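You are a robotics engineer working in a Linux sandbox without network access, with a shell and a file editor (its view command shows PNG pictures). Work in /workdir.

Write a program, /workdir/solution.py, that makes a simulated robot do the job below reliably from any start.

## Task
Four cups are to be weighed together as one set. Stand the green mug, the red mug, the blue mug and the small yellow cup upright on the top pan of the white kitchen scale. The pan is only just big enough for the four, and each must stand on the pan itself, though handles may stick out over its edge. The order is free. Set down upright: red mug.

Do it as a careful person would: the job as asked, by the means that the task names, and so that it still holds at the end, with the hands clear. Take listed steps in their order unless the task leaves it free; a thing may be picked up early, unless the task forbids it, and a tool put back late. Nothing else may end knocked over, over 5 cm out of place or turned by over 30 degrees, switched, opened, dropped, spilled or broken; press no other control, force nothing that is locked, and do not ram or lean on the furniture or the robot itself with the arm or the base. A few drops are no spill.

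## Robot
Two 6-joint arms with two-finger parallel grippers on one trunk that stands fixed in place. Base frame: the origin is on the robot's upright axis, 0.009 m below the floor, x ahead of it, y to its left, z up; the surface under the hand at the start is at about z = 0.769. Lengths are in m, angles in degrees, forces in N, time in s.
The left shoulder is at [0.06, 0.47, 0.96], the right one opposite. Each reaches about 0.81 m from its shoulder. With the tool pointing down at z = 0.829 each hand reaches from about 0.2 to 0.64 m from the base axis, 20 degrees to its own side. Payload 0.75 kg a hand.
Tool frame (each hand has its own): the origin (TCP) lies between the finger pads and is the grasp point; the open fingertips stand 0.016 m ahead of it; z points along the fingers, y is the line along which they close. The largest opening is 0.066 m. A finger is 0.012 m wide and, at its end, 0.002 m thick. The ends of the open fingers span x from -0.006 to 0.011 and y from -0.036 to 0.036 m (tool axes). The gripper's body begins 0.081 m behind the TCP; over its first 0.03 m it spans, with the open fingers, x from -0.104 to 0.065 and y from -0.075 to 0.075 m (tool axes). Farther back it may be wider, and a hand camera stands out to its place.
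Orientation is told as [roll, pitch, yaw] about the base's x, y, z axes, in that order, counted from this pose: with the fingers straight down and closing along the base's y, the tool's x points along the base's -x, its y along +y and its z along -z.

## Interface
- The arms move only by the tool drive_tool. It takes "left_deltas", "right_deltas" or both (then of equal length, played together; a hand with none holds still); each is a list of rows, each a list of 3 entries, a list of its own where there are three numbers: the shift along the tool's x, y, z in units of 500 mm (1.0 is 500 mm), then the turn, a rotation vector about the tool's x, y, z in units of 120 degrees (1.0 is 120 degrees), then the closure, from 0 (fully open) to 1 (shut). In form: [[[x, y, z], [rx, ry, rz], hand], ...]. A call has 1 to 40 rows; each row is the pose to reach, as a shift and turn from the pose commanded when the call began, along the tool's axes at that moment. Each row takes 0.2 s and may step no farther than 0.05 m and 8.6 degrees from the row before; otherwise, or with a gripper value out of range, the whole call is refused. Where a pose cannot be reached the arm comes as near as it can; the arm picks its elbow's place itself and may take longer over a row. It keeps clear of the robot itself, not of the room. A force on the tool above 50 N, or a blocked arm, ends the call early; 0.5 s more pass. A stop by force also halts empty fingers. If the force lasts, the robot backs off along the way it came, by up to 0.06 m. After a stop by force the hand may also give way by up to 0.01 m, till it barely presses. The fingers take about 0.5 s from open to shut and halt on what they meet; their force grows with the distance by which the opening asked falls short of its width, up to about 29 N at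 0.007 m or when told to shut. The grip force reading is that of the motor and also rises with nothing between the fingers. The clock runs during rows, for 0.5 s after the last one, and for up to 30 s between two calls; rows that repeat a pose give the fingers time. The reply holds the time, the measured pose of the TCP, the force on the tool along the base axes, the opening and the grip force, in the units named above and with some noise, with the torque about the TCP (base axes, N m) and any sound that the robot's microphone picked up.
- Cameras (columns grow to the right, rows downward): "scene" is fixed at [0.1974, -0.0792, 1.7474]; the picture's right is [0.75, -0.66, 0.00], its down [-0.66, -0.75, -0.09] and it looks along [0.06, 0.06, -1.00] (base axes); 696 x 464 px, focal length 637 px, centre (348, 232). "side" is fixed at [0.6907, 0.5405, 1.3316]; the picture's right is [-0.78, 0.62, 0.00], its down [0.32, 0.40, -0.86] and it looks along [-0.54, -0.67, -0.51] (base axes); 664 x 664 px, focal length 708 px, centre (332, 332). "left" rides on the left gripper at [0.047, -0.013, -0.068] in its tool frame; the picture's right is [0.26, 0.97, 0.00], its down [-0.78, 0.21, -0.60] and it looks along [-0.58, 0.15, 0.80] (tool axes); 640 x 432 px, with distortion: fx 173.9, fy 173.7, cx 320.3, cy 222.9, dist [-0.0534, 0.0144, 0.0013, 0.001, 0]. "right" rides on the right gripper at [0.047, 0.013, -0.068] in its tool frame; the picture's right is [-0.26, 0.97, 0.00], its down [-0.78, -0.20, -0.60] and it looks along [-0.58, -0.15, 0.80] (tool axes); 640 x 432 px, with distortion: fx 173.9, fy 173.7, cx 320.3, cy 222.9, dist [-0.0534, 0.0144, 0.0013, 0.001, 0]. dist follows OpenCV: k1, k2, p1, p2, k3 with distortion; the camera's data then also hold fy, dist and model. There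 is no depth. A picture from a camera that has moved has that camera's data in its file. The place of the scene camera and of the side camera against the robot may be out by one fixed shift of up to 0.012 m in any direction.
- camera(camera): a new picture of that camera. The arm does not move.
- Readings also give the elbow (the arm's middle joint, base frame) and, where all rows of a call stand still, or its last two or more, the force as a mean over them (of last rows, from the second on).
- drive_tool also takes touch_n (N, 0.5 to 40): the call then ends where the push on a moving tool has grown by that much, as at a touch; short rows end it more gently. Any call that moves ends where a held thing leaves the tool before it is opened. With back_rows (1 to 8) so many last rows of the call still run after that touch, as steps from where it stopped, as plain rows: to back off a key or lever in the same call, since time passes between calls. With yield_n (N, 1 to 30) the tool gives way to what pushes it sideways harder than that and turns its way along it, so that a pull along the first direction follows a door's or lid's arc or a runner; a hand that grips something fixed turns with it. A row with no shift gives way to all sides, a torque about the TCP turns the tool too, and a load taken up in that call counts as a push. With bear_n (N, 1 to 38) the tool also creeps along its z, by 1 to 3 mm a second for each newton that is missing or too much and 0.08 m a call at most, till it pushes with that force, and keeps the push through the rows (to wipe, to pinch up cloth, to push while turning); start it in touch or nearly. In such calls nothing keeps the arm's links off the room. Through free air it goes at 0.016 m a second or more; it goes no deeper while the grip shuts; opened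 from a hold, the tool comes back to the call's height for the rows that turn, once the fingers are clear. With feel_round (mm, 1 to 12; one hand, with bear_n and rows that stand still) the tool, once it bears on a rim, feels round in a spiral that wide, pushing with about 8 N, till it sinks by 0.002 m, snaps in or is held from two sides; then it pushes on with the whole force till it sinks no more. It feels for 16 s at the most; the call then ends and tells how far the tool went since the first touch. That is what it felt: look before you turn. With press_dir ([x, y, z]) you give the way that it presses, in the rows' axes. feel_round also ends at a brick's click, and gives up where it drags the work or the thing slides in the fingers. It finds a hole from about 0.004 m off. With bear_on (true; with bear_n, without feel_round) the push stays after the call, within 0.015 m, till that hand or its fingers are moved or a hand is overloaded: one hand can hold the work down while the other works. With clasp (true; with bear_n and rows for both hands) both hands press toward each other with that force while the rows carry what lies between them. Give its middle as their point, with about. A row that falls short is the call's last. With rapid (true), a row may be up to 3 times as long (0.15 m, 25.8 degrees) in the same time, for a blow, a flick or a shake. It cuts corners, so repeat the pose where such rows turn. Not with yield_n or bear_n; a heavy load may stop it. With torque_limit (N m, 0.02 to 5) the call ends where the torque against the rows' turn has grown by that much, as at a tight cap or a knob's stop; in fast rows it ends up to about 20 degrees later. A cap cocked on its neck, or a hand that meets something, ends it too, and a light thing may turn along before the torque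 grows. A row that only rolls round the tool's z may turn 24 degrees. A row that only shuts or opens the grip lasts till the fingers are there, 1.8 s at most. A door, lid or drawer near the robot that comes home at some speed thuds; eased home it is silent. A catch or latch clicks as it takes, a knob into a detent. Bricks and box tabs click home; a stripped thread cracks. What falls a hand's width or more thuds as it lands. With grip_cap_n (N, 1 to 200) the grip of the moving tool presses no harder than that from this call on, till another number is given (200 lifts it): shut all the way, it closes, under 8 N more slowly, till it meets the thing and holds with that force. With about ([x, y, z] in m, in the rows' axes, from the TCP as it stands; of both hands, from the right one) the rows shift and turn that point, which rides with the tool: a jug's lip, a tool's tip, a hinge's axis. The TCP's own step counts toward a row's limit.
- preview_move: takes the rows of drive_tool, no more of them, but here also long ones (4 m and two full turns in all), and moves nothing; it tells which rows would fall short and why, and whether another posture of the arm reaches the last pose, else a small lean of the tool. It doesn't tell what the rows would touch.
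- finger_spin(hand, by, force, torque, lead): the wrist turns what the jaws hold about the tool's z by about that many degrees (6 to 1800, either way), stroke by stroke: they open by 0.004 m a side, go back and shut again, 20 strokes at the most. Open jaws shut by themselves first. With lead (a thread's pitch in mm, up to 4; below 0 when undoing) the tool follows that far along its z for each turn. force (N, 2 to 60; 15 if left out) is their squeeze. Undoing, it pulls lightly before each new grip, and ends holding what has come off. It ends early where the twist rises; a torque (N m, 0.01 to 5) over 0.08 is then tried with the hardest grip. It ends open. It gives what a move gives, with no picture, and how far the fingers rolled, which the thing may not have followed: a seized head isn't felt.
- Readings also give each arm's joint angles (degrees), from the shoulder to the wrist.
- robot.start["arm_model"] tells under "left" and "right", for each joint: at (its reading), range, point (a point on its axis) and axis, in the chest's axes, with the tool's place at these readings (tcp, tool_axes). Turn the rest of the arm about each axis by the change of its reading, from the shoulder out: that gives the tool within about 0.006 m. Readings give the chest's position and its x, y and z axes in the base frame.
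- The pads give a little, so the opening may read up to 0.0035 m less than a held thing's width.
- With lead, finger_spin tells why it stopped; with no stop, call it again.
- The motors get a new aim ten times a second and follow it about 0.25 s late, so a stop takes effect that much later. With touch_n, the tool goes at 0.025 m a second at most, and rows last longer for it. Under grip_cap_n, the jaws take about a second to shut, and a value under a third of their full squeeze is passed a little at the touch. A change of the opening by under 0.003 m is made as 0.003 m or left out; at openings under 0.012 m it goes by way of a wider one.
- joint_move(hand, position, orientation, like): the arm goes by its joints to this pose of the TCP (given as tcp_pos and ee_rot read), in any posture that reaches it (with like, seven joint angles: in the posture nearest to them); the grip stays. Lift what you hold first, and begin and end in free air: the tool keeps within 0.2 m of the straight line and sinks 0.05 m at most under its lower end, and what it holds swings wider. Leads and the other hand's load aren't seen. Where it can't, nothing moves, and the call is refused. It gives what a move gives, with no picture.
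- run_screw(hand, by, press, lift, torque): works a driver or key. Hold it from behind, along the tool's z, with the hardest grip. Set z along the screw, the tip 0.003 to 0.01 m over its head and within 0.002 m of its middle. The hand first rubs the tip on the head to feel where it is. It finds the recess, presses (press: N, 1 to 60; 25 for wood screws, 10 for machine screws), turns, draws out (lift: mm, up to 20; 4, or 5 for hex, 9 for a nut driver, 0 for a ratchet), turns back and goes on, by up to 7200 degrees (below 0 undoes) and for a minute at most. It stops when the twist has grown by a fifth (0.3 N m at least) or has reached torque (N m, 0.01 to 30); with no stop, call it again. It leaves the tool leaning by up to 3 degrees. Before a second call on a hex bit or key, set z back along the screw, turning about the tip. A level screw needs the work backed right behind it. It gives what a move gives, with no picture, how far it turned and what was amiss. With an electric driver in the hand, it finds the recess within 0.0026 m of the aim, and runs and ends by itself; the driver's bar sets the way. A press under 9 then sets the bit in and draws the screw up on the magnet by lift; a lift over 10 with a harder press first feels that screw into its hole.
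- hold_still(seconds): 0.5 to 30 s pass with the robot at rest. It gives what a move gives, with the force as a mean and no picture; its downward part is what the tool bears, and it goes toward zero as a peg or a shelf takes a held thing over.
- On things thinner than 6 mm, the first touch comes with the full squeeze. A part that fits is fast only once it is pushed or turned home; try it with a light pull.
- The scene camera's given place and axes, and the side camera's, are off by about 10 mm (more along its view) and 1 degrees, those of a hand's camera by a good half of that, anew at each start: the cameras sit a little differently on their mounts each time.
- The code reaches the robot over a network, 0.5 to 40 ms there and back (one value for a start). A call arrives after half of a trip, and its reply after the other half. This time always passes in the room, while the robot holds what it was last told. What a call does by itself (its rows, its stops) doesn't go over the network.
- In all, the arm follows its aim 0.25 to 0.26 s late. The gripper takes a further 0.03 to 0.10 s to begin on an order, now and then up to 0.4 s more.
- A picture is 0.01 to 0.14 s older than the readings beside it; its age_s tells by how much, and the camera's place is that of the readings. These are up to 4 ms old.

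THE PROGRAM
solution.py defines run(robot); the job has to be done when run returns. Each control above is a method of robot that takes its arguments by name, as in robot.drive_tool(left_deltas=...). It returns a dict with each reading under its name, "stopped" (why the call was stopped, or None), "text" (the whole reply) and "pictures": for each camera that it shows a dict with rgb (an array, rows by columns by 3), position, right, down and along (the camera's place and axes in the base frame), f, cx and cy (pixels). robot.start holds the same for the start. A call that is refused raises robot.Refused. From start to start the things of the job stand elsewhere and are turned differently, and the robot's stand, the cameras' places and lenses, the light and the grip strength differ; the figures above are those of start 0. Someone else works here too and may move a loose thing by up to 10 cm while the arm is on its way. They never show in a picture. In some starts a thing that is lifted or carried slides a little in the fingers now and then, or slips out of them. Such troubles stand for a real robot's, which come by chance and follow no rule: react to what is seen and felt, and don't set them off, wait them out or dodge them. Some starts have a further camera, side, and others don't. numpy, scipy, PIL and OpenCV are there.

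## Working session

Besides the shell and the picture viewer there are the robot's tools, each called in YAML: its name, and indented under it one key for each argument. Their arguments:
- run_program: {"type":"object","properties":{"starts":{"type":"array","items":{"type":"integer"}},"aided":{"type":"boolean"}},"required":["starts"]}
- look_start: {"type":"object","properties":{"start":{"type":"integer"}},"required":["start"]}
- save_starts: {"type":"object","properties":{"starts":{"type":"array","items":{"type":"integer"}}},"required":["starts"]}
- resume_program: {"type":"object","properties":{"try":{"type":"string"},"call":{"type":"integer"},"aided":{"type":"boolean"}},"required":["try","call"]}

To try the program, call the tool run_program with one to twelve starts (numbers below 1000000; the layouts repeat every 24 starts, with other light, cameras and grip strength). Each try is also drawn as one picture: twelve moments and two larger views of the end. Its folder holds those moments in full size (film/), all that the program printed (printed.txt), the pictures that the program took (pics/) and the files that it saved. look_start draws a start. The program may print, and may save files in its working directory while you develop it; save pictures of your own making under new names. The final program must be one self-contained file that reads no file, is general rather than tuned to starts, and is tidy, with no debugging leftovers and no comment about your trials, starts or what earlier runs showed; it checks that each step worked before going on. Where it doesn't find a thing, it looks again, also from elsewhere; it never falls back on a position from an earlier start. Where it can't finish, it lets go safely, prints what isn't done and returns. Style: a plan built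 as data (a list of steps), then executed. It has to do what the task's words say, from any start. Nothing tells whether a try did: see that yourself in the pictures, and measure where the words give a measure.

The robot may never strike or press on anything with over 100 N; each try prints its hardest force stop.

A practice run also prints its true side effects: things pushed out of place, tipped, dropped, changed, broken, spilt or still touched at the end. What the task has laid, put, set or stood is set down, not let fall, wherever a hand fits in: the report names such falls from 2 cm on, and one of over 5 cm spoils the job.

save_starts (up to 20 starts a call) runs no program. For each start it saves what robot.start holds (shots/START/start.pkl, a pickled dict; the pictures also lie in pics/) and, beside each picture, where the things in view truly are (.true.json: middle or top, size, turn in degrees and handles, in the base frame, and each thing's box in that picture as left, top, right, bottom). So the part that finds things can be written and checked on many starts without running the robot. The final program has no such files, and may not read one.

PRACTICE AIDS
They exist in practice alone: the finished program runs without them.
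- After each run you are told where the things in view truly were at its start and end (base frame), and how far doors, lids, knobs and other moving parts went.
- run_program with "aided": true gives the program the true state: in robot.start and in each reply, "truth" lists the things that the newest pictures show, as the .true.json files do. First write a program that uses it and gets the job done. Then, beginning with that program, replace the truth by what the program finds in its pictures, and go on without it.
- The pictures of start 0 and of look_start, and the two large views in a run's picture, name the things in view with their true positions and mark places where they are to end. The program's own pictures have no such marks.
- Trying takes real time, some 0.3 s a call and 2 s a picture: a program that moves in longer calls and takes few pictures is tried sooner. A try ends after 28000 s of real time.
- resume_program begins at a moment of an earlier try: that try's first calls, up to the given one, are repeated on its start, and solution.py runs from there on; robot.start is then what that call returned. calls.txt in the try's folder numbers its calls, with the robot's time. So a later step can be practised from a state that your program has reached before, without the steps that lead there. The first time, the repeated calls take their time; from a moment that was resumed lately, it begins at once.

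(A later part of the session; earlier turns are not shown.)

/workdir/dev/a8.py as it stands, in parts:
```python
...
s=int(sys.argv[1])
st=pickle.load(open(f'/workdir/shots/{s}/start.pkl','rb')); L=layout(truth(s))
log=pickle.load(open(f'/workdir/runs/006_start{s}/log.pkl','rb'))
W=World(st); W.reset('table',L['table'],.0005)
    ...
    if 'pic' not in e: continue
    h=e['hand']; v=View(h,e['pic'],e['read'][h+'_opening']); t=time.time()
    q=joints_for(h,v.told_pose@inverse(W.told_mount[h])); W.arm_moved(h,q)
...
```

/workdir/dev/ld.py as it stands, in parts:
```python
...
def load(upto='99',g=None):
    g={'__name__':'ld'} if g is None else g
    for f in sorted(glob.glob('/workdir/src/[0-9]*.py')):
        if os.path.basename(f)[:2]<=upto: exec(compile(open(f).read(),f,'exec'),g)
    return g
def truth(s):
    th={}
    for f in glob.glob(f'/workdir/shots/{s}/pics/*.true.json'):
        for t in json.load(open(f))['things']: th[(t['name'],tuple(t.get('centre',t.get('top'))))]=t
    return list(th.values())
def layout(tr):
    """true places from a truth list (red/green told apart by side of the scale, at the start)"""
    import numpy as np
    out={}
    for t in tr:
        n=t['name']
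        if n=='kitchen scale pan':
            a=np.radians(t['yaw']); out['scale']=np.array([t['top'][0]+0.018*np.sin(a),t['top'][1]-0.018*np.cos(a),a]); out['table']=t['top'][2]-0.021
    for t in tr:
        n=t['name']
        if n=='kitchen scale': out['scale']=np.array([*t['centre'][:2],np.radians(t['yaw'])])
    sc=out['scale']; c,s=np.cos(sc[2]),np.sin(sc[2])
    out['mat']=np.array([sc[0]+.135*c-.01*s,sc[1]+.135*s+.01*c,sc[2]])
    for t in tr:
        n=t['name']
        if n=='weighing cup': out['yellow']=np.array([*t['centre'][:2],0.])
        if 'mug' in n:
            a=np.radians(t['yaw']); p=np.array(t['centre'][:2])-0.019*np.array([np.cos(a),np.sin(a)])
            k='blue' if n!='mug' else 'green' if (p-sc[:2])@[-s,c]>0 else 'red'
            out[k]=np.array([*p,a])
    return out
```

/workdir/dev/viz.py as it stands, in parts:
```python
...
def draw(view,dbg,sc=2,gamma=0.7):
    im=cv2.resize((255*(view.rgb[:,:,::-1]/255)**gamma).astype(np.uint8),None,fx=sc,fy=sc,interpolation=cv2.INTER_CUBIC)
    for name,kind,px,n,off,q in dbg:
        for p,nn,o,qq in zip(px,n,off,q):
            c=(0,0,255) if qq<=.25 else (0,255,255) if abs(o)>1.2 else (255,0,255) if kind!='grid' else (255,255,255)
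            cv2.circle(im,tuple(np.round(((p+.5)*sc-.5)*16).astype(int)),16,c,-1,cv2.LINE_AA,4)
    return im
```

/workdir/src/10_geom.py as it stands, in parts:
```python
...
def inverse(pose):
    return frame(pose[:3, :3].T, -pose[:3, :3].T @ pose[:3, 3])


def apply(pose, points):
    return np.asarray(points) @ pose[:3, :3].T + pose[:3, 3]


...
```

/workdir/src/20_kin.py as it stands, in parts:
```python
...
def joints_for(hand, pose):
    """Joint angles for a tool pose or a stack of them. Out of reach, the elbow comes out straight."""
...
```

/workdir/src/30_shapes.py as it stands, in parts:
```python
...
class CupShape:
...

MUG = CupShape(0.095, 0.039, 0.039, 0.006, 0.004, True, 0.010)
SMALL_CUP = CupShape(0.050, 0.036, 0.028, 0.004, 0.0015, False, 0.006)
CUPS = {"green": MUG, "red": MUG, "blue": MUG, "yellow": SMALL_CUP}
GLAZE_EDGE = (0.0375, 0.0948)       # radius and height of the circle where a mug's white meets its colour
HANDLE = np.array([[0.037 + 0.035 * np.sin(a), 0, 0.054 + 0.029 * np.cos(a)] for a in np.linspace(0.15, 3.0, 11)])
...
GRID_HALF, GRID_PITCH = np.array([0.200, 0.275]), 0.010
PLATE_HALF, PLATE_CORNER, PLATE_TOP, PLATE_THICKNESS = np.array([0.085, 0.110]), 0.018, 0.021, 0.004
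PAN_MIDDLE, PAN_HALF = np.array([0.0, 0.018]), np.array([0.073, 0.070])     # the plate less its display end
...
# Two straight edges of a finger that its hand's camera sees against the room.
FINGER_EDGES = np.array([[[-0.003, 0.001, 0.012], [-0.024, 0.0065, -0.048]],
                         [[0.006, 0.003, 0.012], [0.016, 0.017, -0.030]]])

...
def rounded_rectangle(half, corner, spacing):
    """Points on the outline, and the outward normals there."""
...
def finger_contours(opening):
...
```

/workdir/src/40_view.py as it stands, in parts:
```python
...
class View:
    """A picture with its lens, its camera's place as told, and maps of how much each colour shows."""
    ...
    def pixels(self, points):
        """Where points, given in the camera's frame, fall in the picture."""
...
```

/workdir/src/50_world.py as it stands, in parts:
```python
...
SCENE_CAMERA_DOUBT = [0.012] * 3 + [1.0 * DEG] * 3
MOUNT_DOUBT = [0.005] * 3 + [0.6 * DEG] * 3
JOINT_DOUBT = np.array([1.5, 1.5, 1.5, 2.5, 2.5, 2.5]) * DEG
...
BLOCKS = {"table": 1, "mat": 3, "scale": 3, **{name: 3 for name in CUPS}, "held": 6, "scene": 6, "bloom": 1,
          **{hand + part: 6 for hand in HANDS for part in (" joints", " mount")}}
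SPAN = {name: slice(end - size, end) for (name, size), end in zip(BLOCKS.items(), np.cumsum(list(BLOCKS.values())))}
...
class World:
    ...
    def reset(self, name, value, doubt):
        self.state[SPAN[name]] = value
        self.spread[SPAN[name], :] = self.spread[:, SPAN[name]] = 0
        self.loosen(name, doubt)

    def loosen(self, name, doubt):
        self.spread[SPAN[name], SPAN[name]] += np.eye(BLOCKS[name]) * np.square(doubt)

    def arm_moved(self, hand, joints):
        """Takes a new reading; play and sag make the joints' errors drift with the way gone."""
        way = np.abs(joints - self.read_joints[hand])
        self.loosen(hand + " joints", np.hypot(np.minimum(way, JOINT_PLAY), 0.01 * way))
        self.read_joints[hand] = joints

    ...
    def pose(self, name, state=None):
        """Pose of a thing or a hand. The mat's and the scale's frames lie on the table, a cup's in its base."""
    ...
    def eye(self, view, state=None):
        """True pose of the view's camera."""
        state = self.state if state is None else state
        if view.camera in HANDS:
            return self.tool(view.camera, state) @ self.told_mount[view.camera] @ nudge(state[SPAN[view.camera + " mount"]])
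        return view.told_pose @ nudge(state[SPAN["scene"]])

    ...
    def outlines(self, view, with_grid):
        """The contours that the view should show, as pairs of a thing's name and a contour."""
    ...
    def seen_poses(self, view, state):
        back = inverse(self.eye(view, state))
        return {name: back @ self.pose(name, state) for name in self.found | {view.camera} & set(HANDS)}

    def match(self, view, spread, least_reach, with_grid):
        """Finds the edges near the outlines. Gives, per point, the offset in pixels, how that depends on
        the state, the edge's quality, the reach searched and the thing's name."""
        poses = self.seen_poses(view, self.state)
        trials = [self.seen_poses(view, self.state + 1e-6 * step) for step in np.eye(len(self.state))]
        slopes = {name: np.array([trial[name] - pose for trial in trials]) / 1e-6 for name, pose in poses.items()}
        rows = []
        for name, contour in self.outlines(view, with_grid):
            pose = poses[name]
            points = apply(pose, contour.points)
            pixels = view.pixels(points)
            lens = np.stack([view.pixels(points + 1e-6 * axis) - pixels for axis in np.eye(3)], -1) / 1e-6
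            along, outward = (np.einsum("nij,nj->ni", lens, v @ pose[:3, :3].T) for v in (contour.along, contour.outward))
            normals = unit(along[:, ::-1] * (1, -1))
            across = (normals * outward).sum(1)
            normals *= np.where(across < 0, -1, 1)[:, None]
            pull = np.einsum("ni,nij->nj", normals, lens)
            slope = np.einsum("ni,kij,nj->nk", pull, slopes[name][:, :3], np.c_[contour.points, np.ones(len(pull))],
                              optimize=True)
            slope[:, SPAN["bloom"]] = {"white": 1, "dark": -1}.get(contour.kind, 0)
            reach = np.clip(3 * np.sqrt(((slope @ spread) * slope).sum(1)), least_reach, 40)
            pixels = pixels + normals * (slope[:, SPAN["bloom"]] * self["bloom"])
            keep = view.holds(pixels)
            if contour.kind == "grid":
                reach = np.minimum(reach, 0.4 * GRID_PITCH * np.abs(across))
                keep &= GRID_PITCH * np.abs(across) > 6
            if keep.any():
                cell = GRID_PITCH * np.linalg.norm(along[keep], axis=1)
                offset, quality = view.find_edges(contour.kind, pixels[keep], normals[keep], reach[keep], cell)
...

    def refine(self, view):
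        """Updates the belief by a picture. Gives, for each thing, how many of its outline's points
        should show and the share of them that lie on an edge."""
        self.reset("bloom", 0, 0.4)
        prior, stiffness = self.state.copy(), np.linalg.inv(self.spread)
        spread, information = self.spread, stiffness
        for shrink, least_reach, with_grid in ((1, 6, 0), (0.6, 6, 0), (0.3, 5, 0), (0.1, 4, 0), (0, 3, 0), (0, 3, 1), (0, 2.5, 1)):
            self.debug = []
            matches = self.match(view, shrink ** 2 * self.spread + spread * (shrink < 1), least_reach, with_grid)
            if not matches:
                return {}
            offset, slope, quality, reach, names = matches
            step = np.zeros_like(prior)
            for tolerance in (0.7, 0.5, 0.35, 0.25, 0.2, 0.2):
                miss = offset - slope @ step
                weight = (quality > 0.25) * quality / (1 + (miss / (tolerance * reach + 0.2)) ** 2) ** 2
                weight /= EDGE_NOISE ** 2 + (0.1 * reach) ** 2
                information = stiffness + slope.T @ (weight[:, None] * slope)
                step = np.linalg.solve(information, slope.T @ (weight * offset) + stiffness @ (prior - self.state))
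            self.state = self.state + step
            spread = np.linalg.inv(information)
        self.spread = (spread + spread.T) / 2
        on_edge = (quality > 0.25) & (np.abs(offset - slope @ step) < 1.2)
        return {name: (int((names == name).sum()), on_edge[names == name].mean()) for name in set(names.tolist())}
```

View /workdir/dev/p.png

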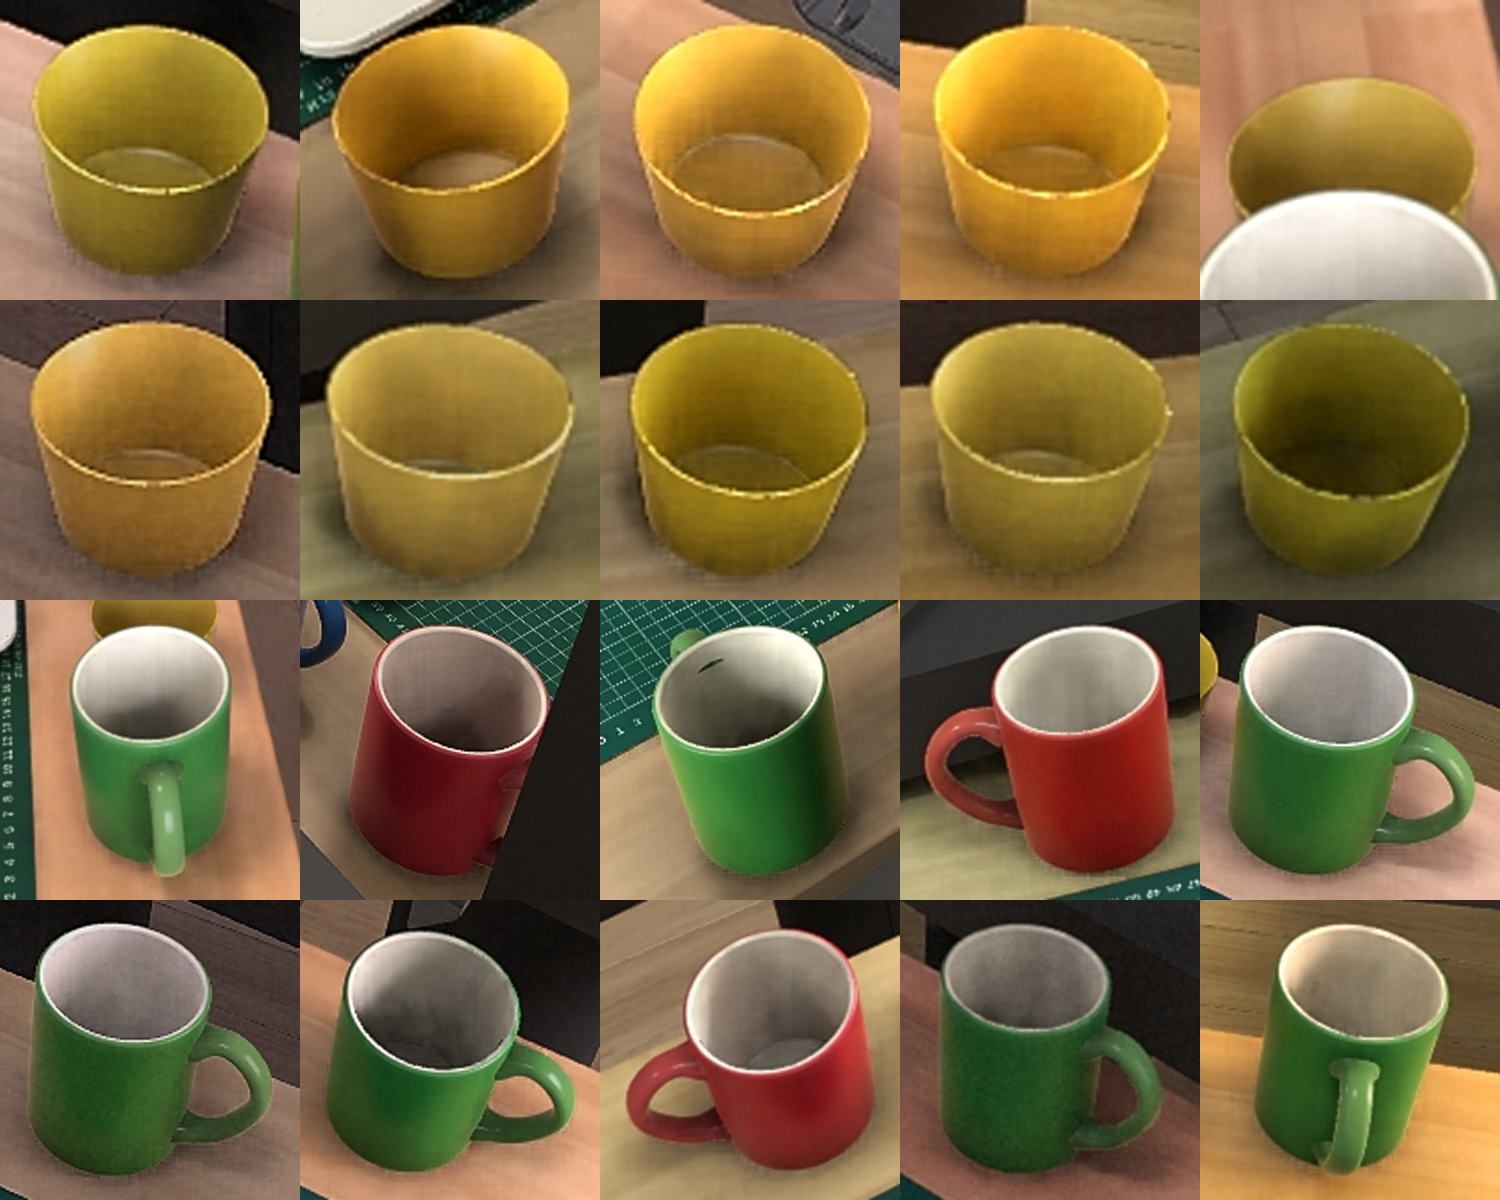

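```bash
cd /workdir; export OMP_NUM_THREADS=1; cat > dev/cal.py <<'E'
# joint calibration of shape constants (development only)
import sys; sys.path.insert(0,'/workdir/dev')
from ld import *; load('50',globals()); from viz import *
import dataclasses
np.set_printoptions(linewidth=200,precision=2,suppress=True)
P=dict(mtop=MUG.top_radius,mbase=MUG.base_radius,mround=MUG.foot_rounding,gr=GLAZE_EDGE[0],gz=GLAZE_EDGE[1],
       ytop=SMALL_CUP.top_radius,ybase=SMALL_CUP.base_radius,yround=SMALL_CUP.foot_rounding,yh=SMALL_CUP.height,
       px=PLATE_HALF[0],py=PLATE_HALF[1],pc=PLATE_CORNER,pt=PLATE_THICKNESS,mx=MAT_HALF[0],my=MAT_HALF[1])
for i in range(2):
    for j in range(2):
        for k in range(2): P[f'f{i}{j}{"xy"[k]}']=FINGER_EDGES[i,j,k]
KEYS=list(P); P0=np.array([P[k] for k in KEYS])
def set_shape(v):
    global GLAZE_EDGE,PLATE_OUTLINE,MAT_OUTLINE,PLATE_THICKNESS
    p=dict(zip(KEYS,v))
    m=dataclasses.replace(MUG,top_radius=p['mtop'],base_radius=p['mbase'],foot_rounding=p['mround'])
    for k in('red','green','blue'): CUPS[k]=m
    CUPS['yellow']=dataclasses.replace(SMALL_CUP,top_radius=p['ytop'],base_radius=p['ybase'],foot_rounding=p['yround'],height=p['yh'])
    GLAZE_EDGE=(p['gr'],p['gz']); PLATE_THICKNESS=p['pt']
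    PLATE_OUTLINE=rounded_rectangle(np.array([p['px'],p['py']]),p['pc'],0.00301)
    MAT_OUTLINE=rounded_rectangle(np.array([p['mx'],p['my']]),MAT_CORNER,0.00801)
    for i in range(2):
        for j in range(2):
            for k in range(2): FINGER_EDGES[i,j,k]=p[f'f{i}{j}{"xy"[k]}']
BLOCKS['shape']=len(KEYS); n=max(s.stop for s in SPAN.values()); SPAN['shape']=slice(n,n+len(KEYS))
class W2(World):
    def match(self,view,spread,least,grid):
        set_shape(self['shape'])
        out=World.match(self,view,spread,least,grid)
        return out
src=open('/workdir/src/50_world.py').read()
a=src.index('    def match('); b=src.index('    def refine(')
m=src[a:b].replace("        for name, contour in self.outlines(view, with_grid):\n","""        set_shape(self['shape']); base=list(self.outlines(view, with_grid)); alt=[]
        for e in np.eye(len(KEYS)):
            set_shape(self['shape']+1e-8*e); alt.append(list(self.outlines(view, False)))
        set_shape(self['shape']); ci=-1
        for name, contour in base:
            ci+=contour.kind!='grid'
""").replace("            reach = np.clip(","""            if contour.kind!='grid':
                for k,al in enumerate(alt):
                    if ci<len(al) and al[ci][1].points.shape==contour.points.shape:
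                        d=(al[ci][1].points-contour.points)/1e-8
                        if np.abs(d).max()<50: slope[:,SPAN['shape'].start+k]=(pull*(d@pose[:3,:3].T)).sum(1)
            reach = np.clip(""")
exec('class W2(World):\n'+m,globals())
def main():
    val=P0.copy(); cov=np.diag([ (0.002 if k[0]!='f' else 0.002)**2 for k in KEYS])
    for s in map(int,sys.argv[1:]):
        st=pickle.load(open(f'/workdir/shots/{s}/start.pkl','rb')); L=layout(truth(s))
        log=pickle.load(open(f'/workdir/runs/006_start{s}/log.pkl','rb'))
        W=W2(st); W.reset('table',L['table'],.0005)
        W.state[SPAN['shape']]=val; W.spread[SPAN['shape'],SPAN['shape']]=cov
        for k in ['mat','scale',*CUPS]: W.reset(k,L[k],[.0005,.0005,.006]); W.found.add(k)
        sup={}
        for e in log:
            if 'pic' not in e: continue
            h=e['hand']; v=View(h,e['pic'],e['read'][h+'_opening'])
            q=joints_for(h,v.told_pose@inverse(W.told_mount[h])); W.arm_moved(h,q)
            W.loosen('shape',0.00003)
            for k,(n,x) in W.refine(v).items(): sup.setdefault(k,[]).append((n,n*x))
        val=W['shape'].copy(); cov=W.spread[SPAN['shape'],SPAN['shape']].copy()
        print(s,{k:round(np.sum(v,0)[1]/np.sum(v,0)[0],2).item() for k,v in sup.items()})
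        print(' '.join(f'{k}={1e3*x:.1f}({1e3*d**.5:.1f})' for k,x,d in zip(KEYS,val,np.diag(cov))))
        print([(W[h+' mount']*[1e3,1e3,1e3,57,57,57]).round(1) for h in HANDS],[(k,((W[k]-L[k])*[1e3,1e3,57]).round(1).tolist()) for k in L if k!='table'],flush=True)
if __name__=='__main__': main()
E
sed -i 's/MOUNT_DOUBT = \[0.005\] \* 3/MOUNT_DOUBT = [0.004, 0.004, 0.010]/' src/50_world.py; time python3 dev/cal.py 12 4 17
```

```text
12 {'left': 0.87, 'scale': 1.0, 'mat': 0.86, 'blue': 0.7, 'yellow': 0.96, 'green': 0.64, 'red': 0.94, 'right': 0.93}
mtop=39.9(0.1) mbase=37.5(0.2) mround=5.2(0.6) gr=38.3(0.1) gz=95.9(0.2) ytop=37.0(0.1) ybase=28.4(0.2) yround=5.7(1.0) yh=50.0(0.3) px=84.7(0.1) py=109.7(0.1) pc=20.6(0.2) pt=4.2(0.2) mx=224.8(0.1) my=299.7(0.1) f00x=-3.4(1.4) f00y=0.4(0.7) f01x=-24.6(1.0) f01y=6.2(0.5) f10x=6.9(0.8) f10y=1.8(1.2) f11x=15.9(0.9) f11y=18.7(1.5)
[array([ -2.5,   1.7, -22. ,  -0.1,   0.1,  -0.7]), array([-1.9,  1.9, -8.8,  0.1,  0.2, -0.2])] [('scale', [-0.6, 0.9, 0.0]), ('mat', [-0.7, 0.7, 0.0]), ('yellow', [-0.1, -0.2, 0.0]), ('blue', [-0.2, -1.2, -0.0]), ('red', [0.1, -1.0, -0.0]), ('green', [0.7, 0.6, -0.0])]
4 {'left': 0.88, 'scale': 1.0, 'mat': 0.83, 'yellow': 0.86, 'green': 0.76, 'blue': 0.87, 'red': 0.99, 'right': 0.91}
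mtop=40.0(0.1) mbase=37.6(0.1) mround=5.7(0.3) gr=38.5(0.1) gz=95.9(0.2) ytop=37.1(0.1) ybase=28.4(0.2) yround=6.2(0.7) yh=50.2(0.2) px=84.6(0.1) py=109.8(0.1) pc=20.6(0.2) pt=4.4(0.2) mx=224.7(0.1) my=299.8(0.1) f00x=-3.4(1.3) f00y=0.4(0.7) f01x=-24.5(1.0) f01y=6.1(0.5) f10x=7.4(0.7) f10y=2.0(1.1) f11x=16.4(0.7) f11y=19.1(1.4)
[array([-0.2, -2.1, -6.2, -0.1, -0. , -0.3]), array([ -6.8,   5.9, -15.1,  -0.6,   0.1,   0.2])] [('scale', [0.4, 0.2, 0.2]), ('mat', [0.4, 0.3, 0.1]), ('yellow', [-0.0, 1.0, -0.0]), ('blue', [0.0, -0.1, 0.0]), ('red', [-0.9, -0.8, -0.0]), ('green', [0.2, -0.4, 0.0])]
17 {'scale': 1.0, 'left': 0.74, 'blue': 0.67, 'yellow': 0.45, 'mat': 0.75, 'red': 0.98, 'green': 0.8, 'right': 0.81}
mtop=40.1(0.1) mbase=37.5(0.1) mround=5.5(0.3) gr=38.4(0.1) gz=95.7(0.2) ytop=37.0(0.1) ybase=28.3(0.2) yround=6.1(0.7) yh=50.1(0.2) px=84.7(0.1) py=109.7(0.1) pc=20.6(0.2) pt=4.4(0.2) mx=224.8(0.1) my=299.6(0.1) f00x=-3.4(1.3) f00y=0.2(0.6) f01x=-24.0(1.0) f01y=5.9(0.5) f10x=7.6(0.6) f10y=2.4(1.1) f11x=16.8(0.7) f11y=19.1(1.3)
[array([  2.6,   0.9, -11.7,  -0.7,   0.2,  -0.7]), array([ -0.3,   6.2, -11.7,  -0.2,   0.1,   0.8])] [('scale', [0.2, 0.3, 0.1]), ('mat', [0.4, 0.0, 0.1]), ('yellow', [0.2, 0.3, 0.0]), ('blue', [-0.7, -0.3, 0.0]), ('red', [-0.5, -0.8, 0.0]), ('green', [0.2, 1.2, 0.0])]
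real	3m51.454s
user	3m49.585s
sys	0m0.258s
```

```bash
cd /workdir; export OMP_NUM_THREADS=1; python3 - <<'E'
import re
s=open('src/30_shapes.py').read()
s=s.replace("MUG = CupShape(0.095, 0.039, 0.039, 0.006,","MUG = CupShape(0.095, 0.040, 0.0375, 0.0055,")
s=s.replace("SMALL_CUP = CupShape(0.050, 0.036, 0.028, 0.004,","SMALL_CUP = CupShape(0.050, 0.037, 0.0283, 0.005,")
s=s.replace("GLAZE_EDGE = (0.0375, 0.0948)","GLAZE_EDGE = (0.0384, 0.0957)")
s=s.replace("np.array([0.085, 0.110]), 0.018, 0.021, 0.004","np.array([0.0847, 0.1097]), 0.0205, 0.021, 0.0044")
s=s.replace("""[[[-0.003, 0.001, 0.012], [-0.024, 0.0065, -0.048]],
                         [[0.006, 0.003, 0.012], [0.016, 0.017, -0.030]]]""","""[[[-0.0034, 0.0003, 0.012], [-0.0242, 0.006, -0.048]],
                         [[0.0074, 0.0022, 0.012], [0.0165, 0.019, -0.030]]]""")
open('src/30_shapes.py','w').write(s)
E
cat > dev/a10.py <<'E'
import sys; sys.path.insert(0,'/workdir/dev')
from ld import *; load('50',globals()); from viz import *
np.set_printoptions(linewidth=200,precision=1,suppress=True)
M=[];S=[]
for s in range(40):
    st=pickle.load(open(f'/workdir/shots/{s}/start.pkl','rb'))
    W=World(st)
    for h in HANDS:
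        v=View(h,st['pictures'][h]); r=W.refine(v); r=W.refine(v)
        M.append(W[h+' mount']*[1e3,1e3,1e3,57,57,57]); S.append(r[h][1])
M=np.array(M); S=np.array(S)
print(S.round(2)); g=S>.7
for k in (0,1): print(M[k::2][g[k::2]].mean(0),M[k::2][g[k::2]].std(0))
print(np.sort(M[g,2]))
ims=[]
for s in (12,4):
    st=pickle.load(open(f'/workdir/shots/{s}/start.pkl','rb')); W=World(st)
    log=[e for e in pickle.load(open(f'/workdir/runs/006_start{s}/log.pkl','rb')) if 'pic' in e]
    h='left'
    W.refine(View(h,log[0]['pic'])); W.refine(View(h,log[4]['pic']))
    for e in log[:4]:
        o=e['read'][h+'_opening']; v=View(h,e['pic'],o); P=W.seen_poses(v,W.state)[h]
        im=draw(v,[(0,0,v.pixels(apply(P,c.points)),c.points,np.zeros(20),np.ones(20)) for c in finger_contours(o)],2)[250:750,350:900]; ims.append(im); print(o)
cv2.imwrite('/workdir/dev/p.png',np.vstack([np.hstack(ims[:4]),np.hstack(ims[4:])]))
E
python3 dev/a10.py
```

```text
[1.  1.  1.  0.4 1.  1.  1.  1.  0.9 1.  1.  0.9 0.9 0.9 1.  1.  1.  1.  0.9 0.9 0.9 1.  0.9 1.  0.9 1.  0.9 0.9 0.9 1.  1.  0.9 1.  1.  0.9 1.  1.  1.  1.  0.7 0.9 1.  0.9 0.8 1.  0.8 0.9 1.  1.
 1.  1.  0.8 0.9 1.  0.9 1.  0.9 0.9 0.9 0.9 0.9 1.  0.7 0.5 1.  1.  1.  0.4 0.9 0.9 0.9 1.  1.  1.  1.  1.  1.  1.  1.  1. ]
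[ 0.2  0.6 -2.1 -0.1 -0.  -0. ] [2.8 3.1 8.8 0.2 0.4 0.4]
[-0.2  2.1 -3.5 -0.2 -0.1  0.2] [3.7 3.7 8.5 0.2 0.3 0.3]
[-19.9 -19.7 -16.3 -16.1 -15.5 -14.5 -14.5 -14.3 -13.9 -13.1 -13.1 -12.2 -11.7 -11.3 -11.3 -10.9 -10.8 -10.   -9.9  -8.9  -8.6  -7.9  -7.6  -7.3  -6.9  -6.9  -6.3  -5.6  -5.5  -5.5  -5.1  -4.8  -4.7
  -4.5  -4.3  -3.9  -3.8  -3.8  -3.2  -2.7  -2.4  -2.2  -2.2  -2.1  -1.6  -1.4  -1.3   0.1   0.2   0.7   1.2   1.4   1.6   2.1   3.3   3.3   3.9   4.2   4.4   4.6   4.6   5.2   5.7   5.7   7.5   8.1
   8.7   9.1  10.4  11.2  11.5  14.1  14.3  15.3  18.3]
0.0659
0.044
0.0219
0.0
0.0661
0.0439
0.022
0.0
```

View /workdir/dev/p.png

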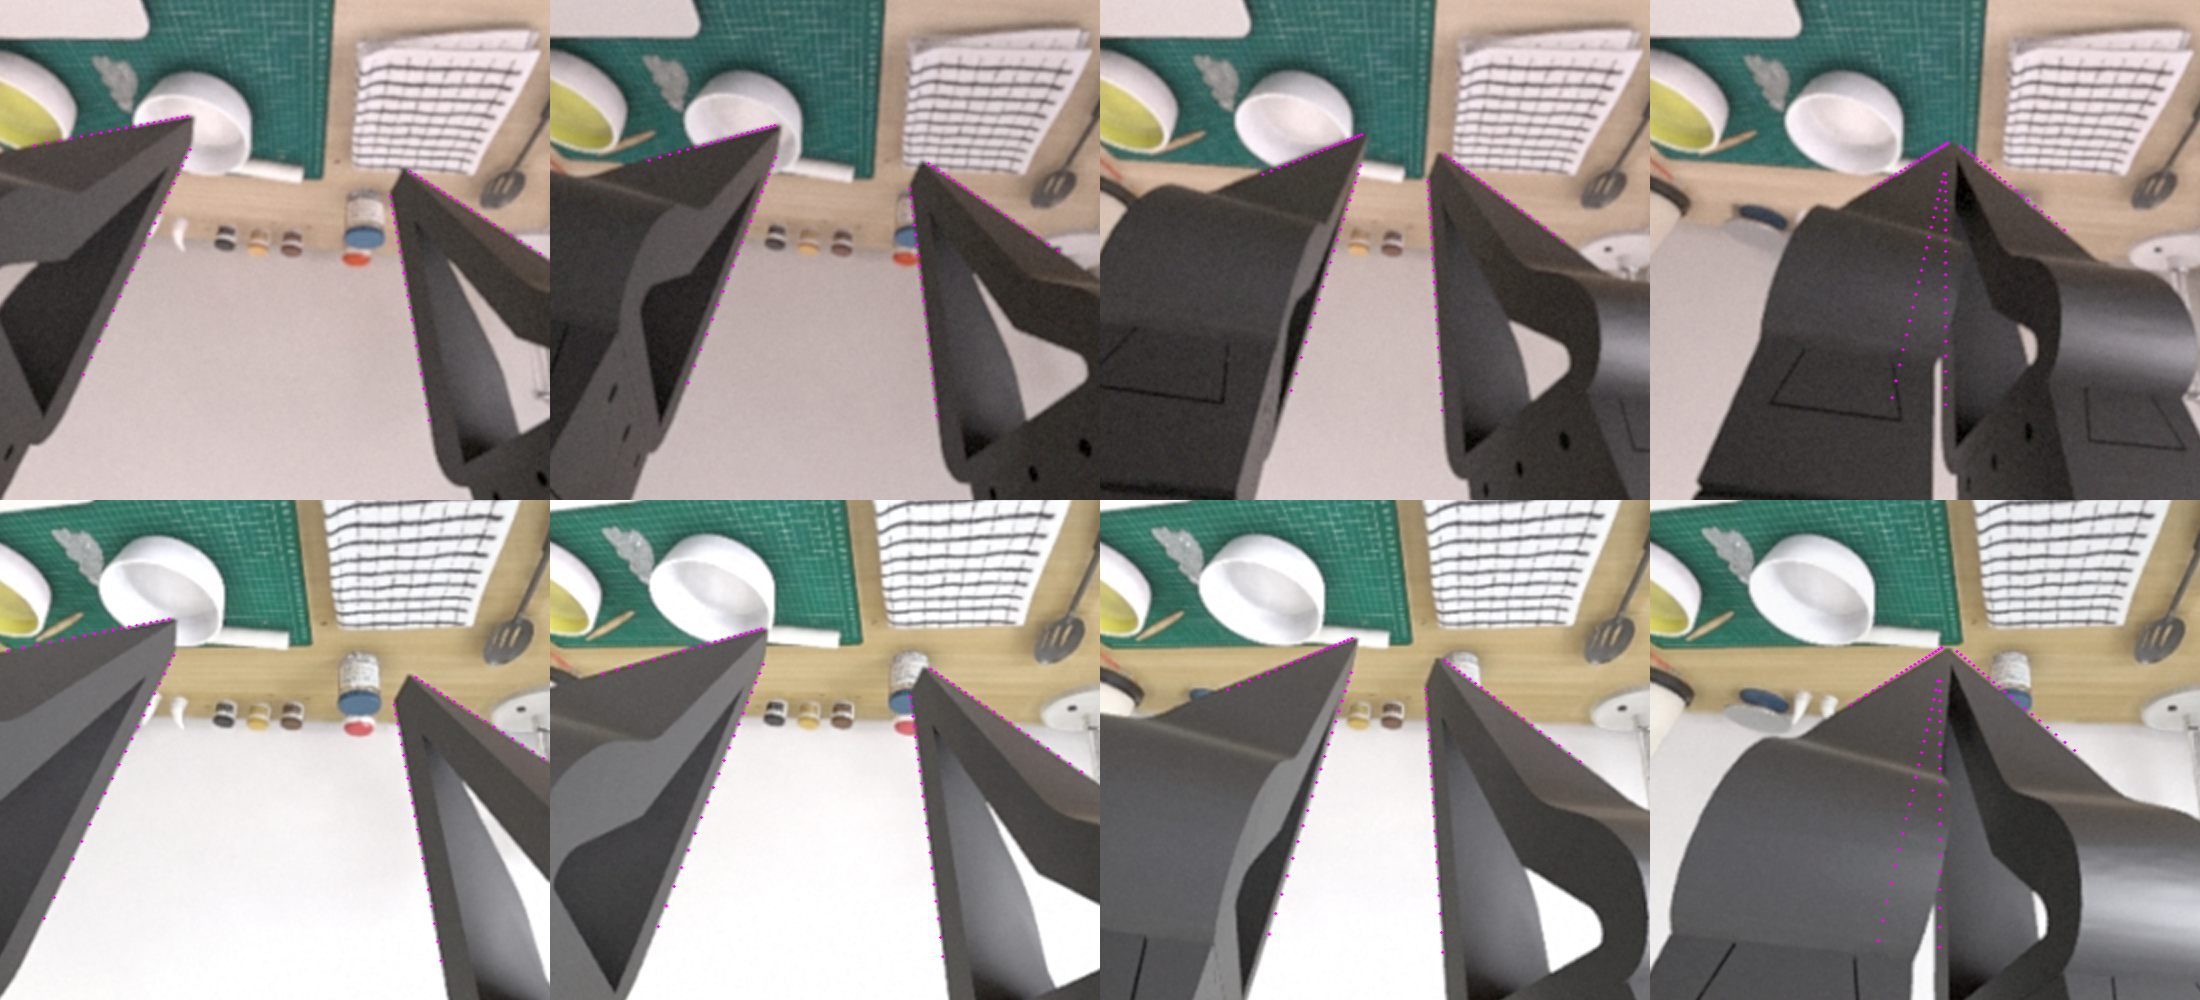

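```bash
cd /workdir; export OMP_NUM_THREADS=1; python3 dev/a8.py 17 5 7 9 12 | cut -c1-200 | sed -n '6,20p'
```

```text
l [-58  10  91   6  56 -34] [-0.56  1.01 -0.31  1.5   0.27  2.09] [  2.7   1.7 -12.9  -0.6   0.2  -0.6] [0.39] b165:0.84 g53:0.98 l80:0.75 m233:0.71 r129:1.00 s220:1.00 y118:0.51 0.3
l [-59  14  91   4  60 -31] [-0.57  1.   -0.36  1.48  0.41  2.08] [  2.6   1.7 -12.8  -0.6   0.2  -0.6] [0.39] b110:0.91 g151:0.74 l80:0.72 m172:0.54 r31:1.00 s166:1.00 y118:0.52 0.3
l [-66  46  47  -2  88  45] [-0.36  0.98 -0.49  1.27  0.78  2.59] [  2.6   1.6 -12.8  -0.7   0.2  -0.6] [0.34] b90:0.86 l80:0.51 m136:0.58 r53:0.83 s193:1.00 y88:0.45 0.2
l [-67  40  47  -3  89  42] [-0.47  1.   -0.5   1.3   0.79  2.56] [  2.6   1.6 -12.8  -0.7   0.2  -0.6] [0.36] b119:0.86 l80:0.30 m176:0.48 r68:0.97 s249:1.00 y90:0.53 0.3
l [-35   9 107  -1  66  16] [-0.21  0.68 -0.38  1.15  0.67  2.57] [  2.6   1.6 -12.8  -0.7   0.2  -0.6] [0.53] g68:0.93 l80:0.86 m117:0.44 s113:1.00 0.2
l [-35   5 107  -2  66  12] [-0.27  0.69 -0.36  1.17  0.61  2.51] [  2.6   1.6 -12.8  -0.7   0.2  -0.7] [0.55] g103:0.87 l80:0.89 m110:0.41 s96:1.00 0.2
l [-21  20  89  -4  69  16] [-0.17  0.8  -0.39  0.88  0.42  2.75] [  2.6   1.6 -12.7  -0.7   0.2  -0.7] [0.29] b17:0.82 g71:0.83 l80:0.55 m188:0.68 s34:1.00 y62:0.39 0.2
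l [-18  22  85  -4  70  13] [ 0.08  0.8  -0.42  0.61  0.41  3.13] [  2.6   1.5 -12.7  -0.7   0.2  -0.7] [0.25] g27:0.70 l80:0.61 m209:0.77 s71:0.99 0.2
l [-74  35  53   9  82 -54] [-0.48  0.88 -0.23  1.22  0.64  2.42] [  2.6   1.5 -12.6  -0.7   0.2  -0.7] [0.42] b136:0.49 g156:0.85 l80:0.90 m125:0.50 r82:0.98 s178:1.00 y118:0.42 0.3
l [-74  39  52  12  81 -54] [-0.43  0.89 -0.23  1.21  0.64  2.39] [  2.6   1.5 -12.6  -0.7   0.2  -0.7] [0.41] b119:0.47 g155:0.74 l80:0.81 m122:0.54 r63:1.00 s175:1.00 y118:0.40 0.3
l [-48  10 105   7  69 -43] [-0.45  0.56  0.08  1.34  0.27  2.12] [  2.6   1.4 -12.6  -0.7   0.2  -0.7] [0.38] g143:0.92 l80:0.69 m123:0.61 s39:1.00 y43:0.02 0.2
l [-49   9 106   6  66 -45] [-0.47  0.54  0.14  1.39  0.13  2.11] [  2.6   1.4 -12.5  -0.7   0.2  -0.7] [0.38] g151:0.91 l80:0.70 m134:0.60 s55:1.00 y57:0.25 0.2
l [-47  43  49  11  74 -23] [-0.33  0.62 -0.03  1.25  0.21  2.53] [  2.5   1.4 -12.5  -0.7   0.2  -0.7] [0.35] l80:0.62 m303:0.91 s140:1.00 0.2
l [-47  41  43   7  74 -26] [-0.34  0.61 -0.03  1.19  0.22  2.68] [  2.5   1.5 -12.5  -0.7   0.2  -0.7] [0.4] l80:0.99 m293:0.89 s151:1.00 0.2
r [ 27  -9 100  -3  65   7] [-2.26 -0.18  0.45  5.41 -0.03  4.75] [  0.    6.8 -12.3  -0.1  -0.    0.8] [-0.08] m224:0.83 r8:1.00 r80:0.86 s239:1.00 0.2
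```

View /workdir/dev/p.png

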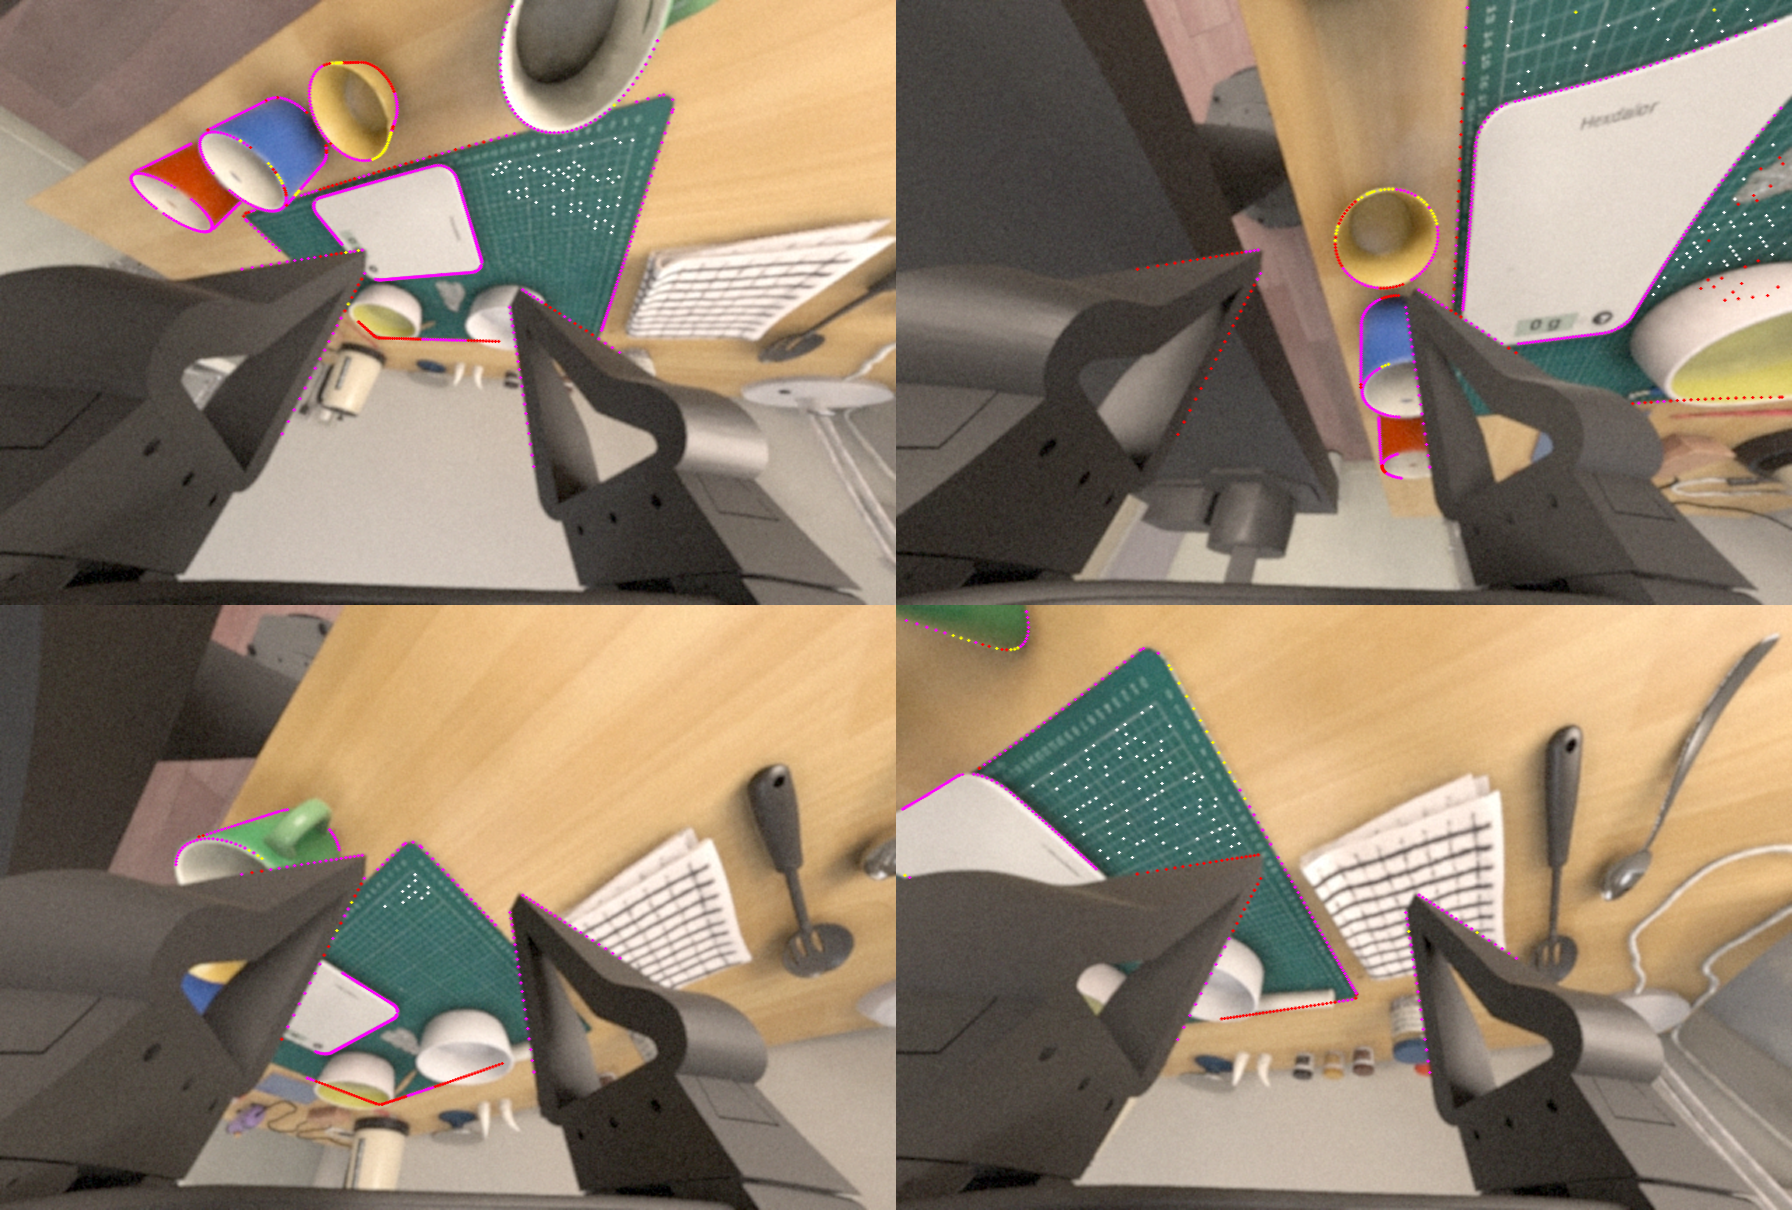

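```bash
cd /workdir; export OMP_NUM_THREADS=1; cat > dev/a11.py <<'E'
import sys; sys.path.insert(0,'/workdir/dev')
from ld import *; load('50',globals()); from viz import *
np.set_printoptions(linewidth=200,precision=2,suppress=True)
R=[]
for s in range(40):
    for cam in ['scene','left','right']:
        f=glob.glob(f'/workdir/shots/{s}/pics/*{cam}.true.json')[0]
        im=cv2.imread(f.replace('.true.json','.png'))
        for t in json.load(open(f))['things']:
            if t['name']=='weighing cup' and 'box' in t:
                l,tp,r,b=t['box']; c=((l+r)//2,(tp+b)//2); h=int(max(r-l,b-tp)*0.85)
                if c[0]-h>0 and c[1]-h>0 and c[0]+h<im.shape[1] and c[1]+h<im.shape[0]:
                    cr=cv2.resize(im[c[1]-h:c[1]+h,c[0]-h:c[0]+h],(120,120),interpolation=cv2.INTER_CUBIC)
                    x=np.log(cv2.GaussianBlur(cr,(0,0),1.5).astype(float)+12); gb=x[...,1]-x[...,0]; rg=x[...,2]-x[...,1]
                    yy,xx=np.mgrid[-60:60,-60:60]; d=np.hypot(xx,yy); wood=(d>42)&(d<58)&(gb>0.05)&(rg>-.1)&(cr.max(2)>60)
                    if wood.mean()<.1 or np.median(cr[d<22].max(1))<60: continue
                    i=np.median(gb[d<24]); o=np.median(gb[wood])
                    R.append((i-o,s,cam,i,o,np.median(rg[d<24]),np.median(rg[wood]),cr,gb-0.5*rg))
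R.sort(key=lambda r:r[0])
print(len(R))
for r in R[:14]: print(r[1],r[2],np.array([r[0],*r[3:7]]))
print(np.percentile([[r[0],*r[3:7]] for r in R],[0,10,50,90,100],axis=0))
rows=[]
for k in range(3):
    rows.append(np.hstack([r[7] for r in R[12*k:12*k+12]]))
    rows.append(np.hstack([cv2.cvtColor(np.clip(r[8]*220,0,255).astype(np.uint8),cv2.COLOR_GRAY2BGR) for r in R[12*k:12*k+12]]))
cv2.imwrite('/workdir/dev/p.png',np.vstack(rows))
E
python3 dev/a11.py
```

```text
83
17 scene [0.1  0.42 0.31 0.22 0.21]
28 scene [0.16 0.46 0.3  0.27 0.11]
20 scene [0.19 0.48 0.29 0.24 0.14]
7 left [0.2  0.45 0.25 0.18 0.13]
13 left [0.2  0.5  0.3  0.26 0.23]
35 scene [0.22 0.58 0.36 0.14 0.14]
13 scene [0.22 0.61 0.38 0.28 0.29]
5 scene [0.22 0.54 0.32 0.25 0.12]
37 scene [0.23 0.55 0.32 0.13 0.13]
39 left [0.24 0.51 0.27 0.23 0.13]
0 scene [0.25 0.41 0.16 0.19 0.2 ]
15 left [0.25 0.56 0.31 0.35 0.28]
18 scene [0.25 0.53 0.28 0.26 0.12]
29 scene [0.25 0.57 0.31 0.23 0.12]
[[0.1  0.41 0.08 0.07 0.05]
 [0.23 0.48 0.12 0.15 0.1 ]
 [0.42 0.66 0.26 0.23 0.17]
 [0.68 0.97 0.38 0.33 0.28]
 [1.05 1.27 0.45 0.41 0.4 ]]
```

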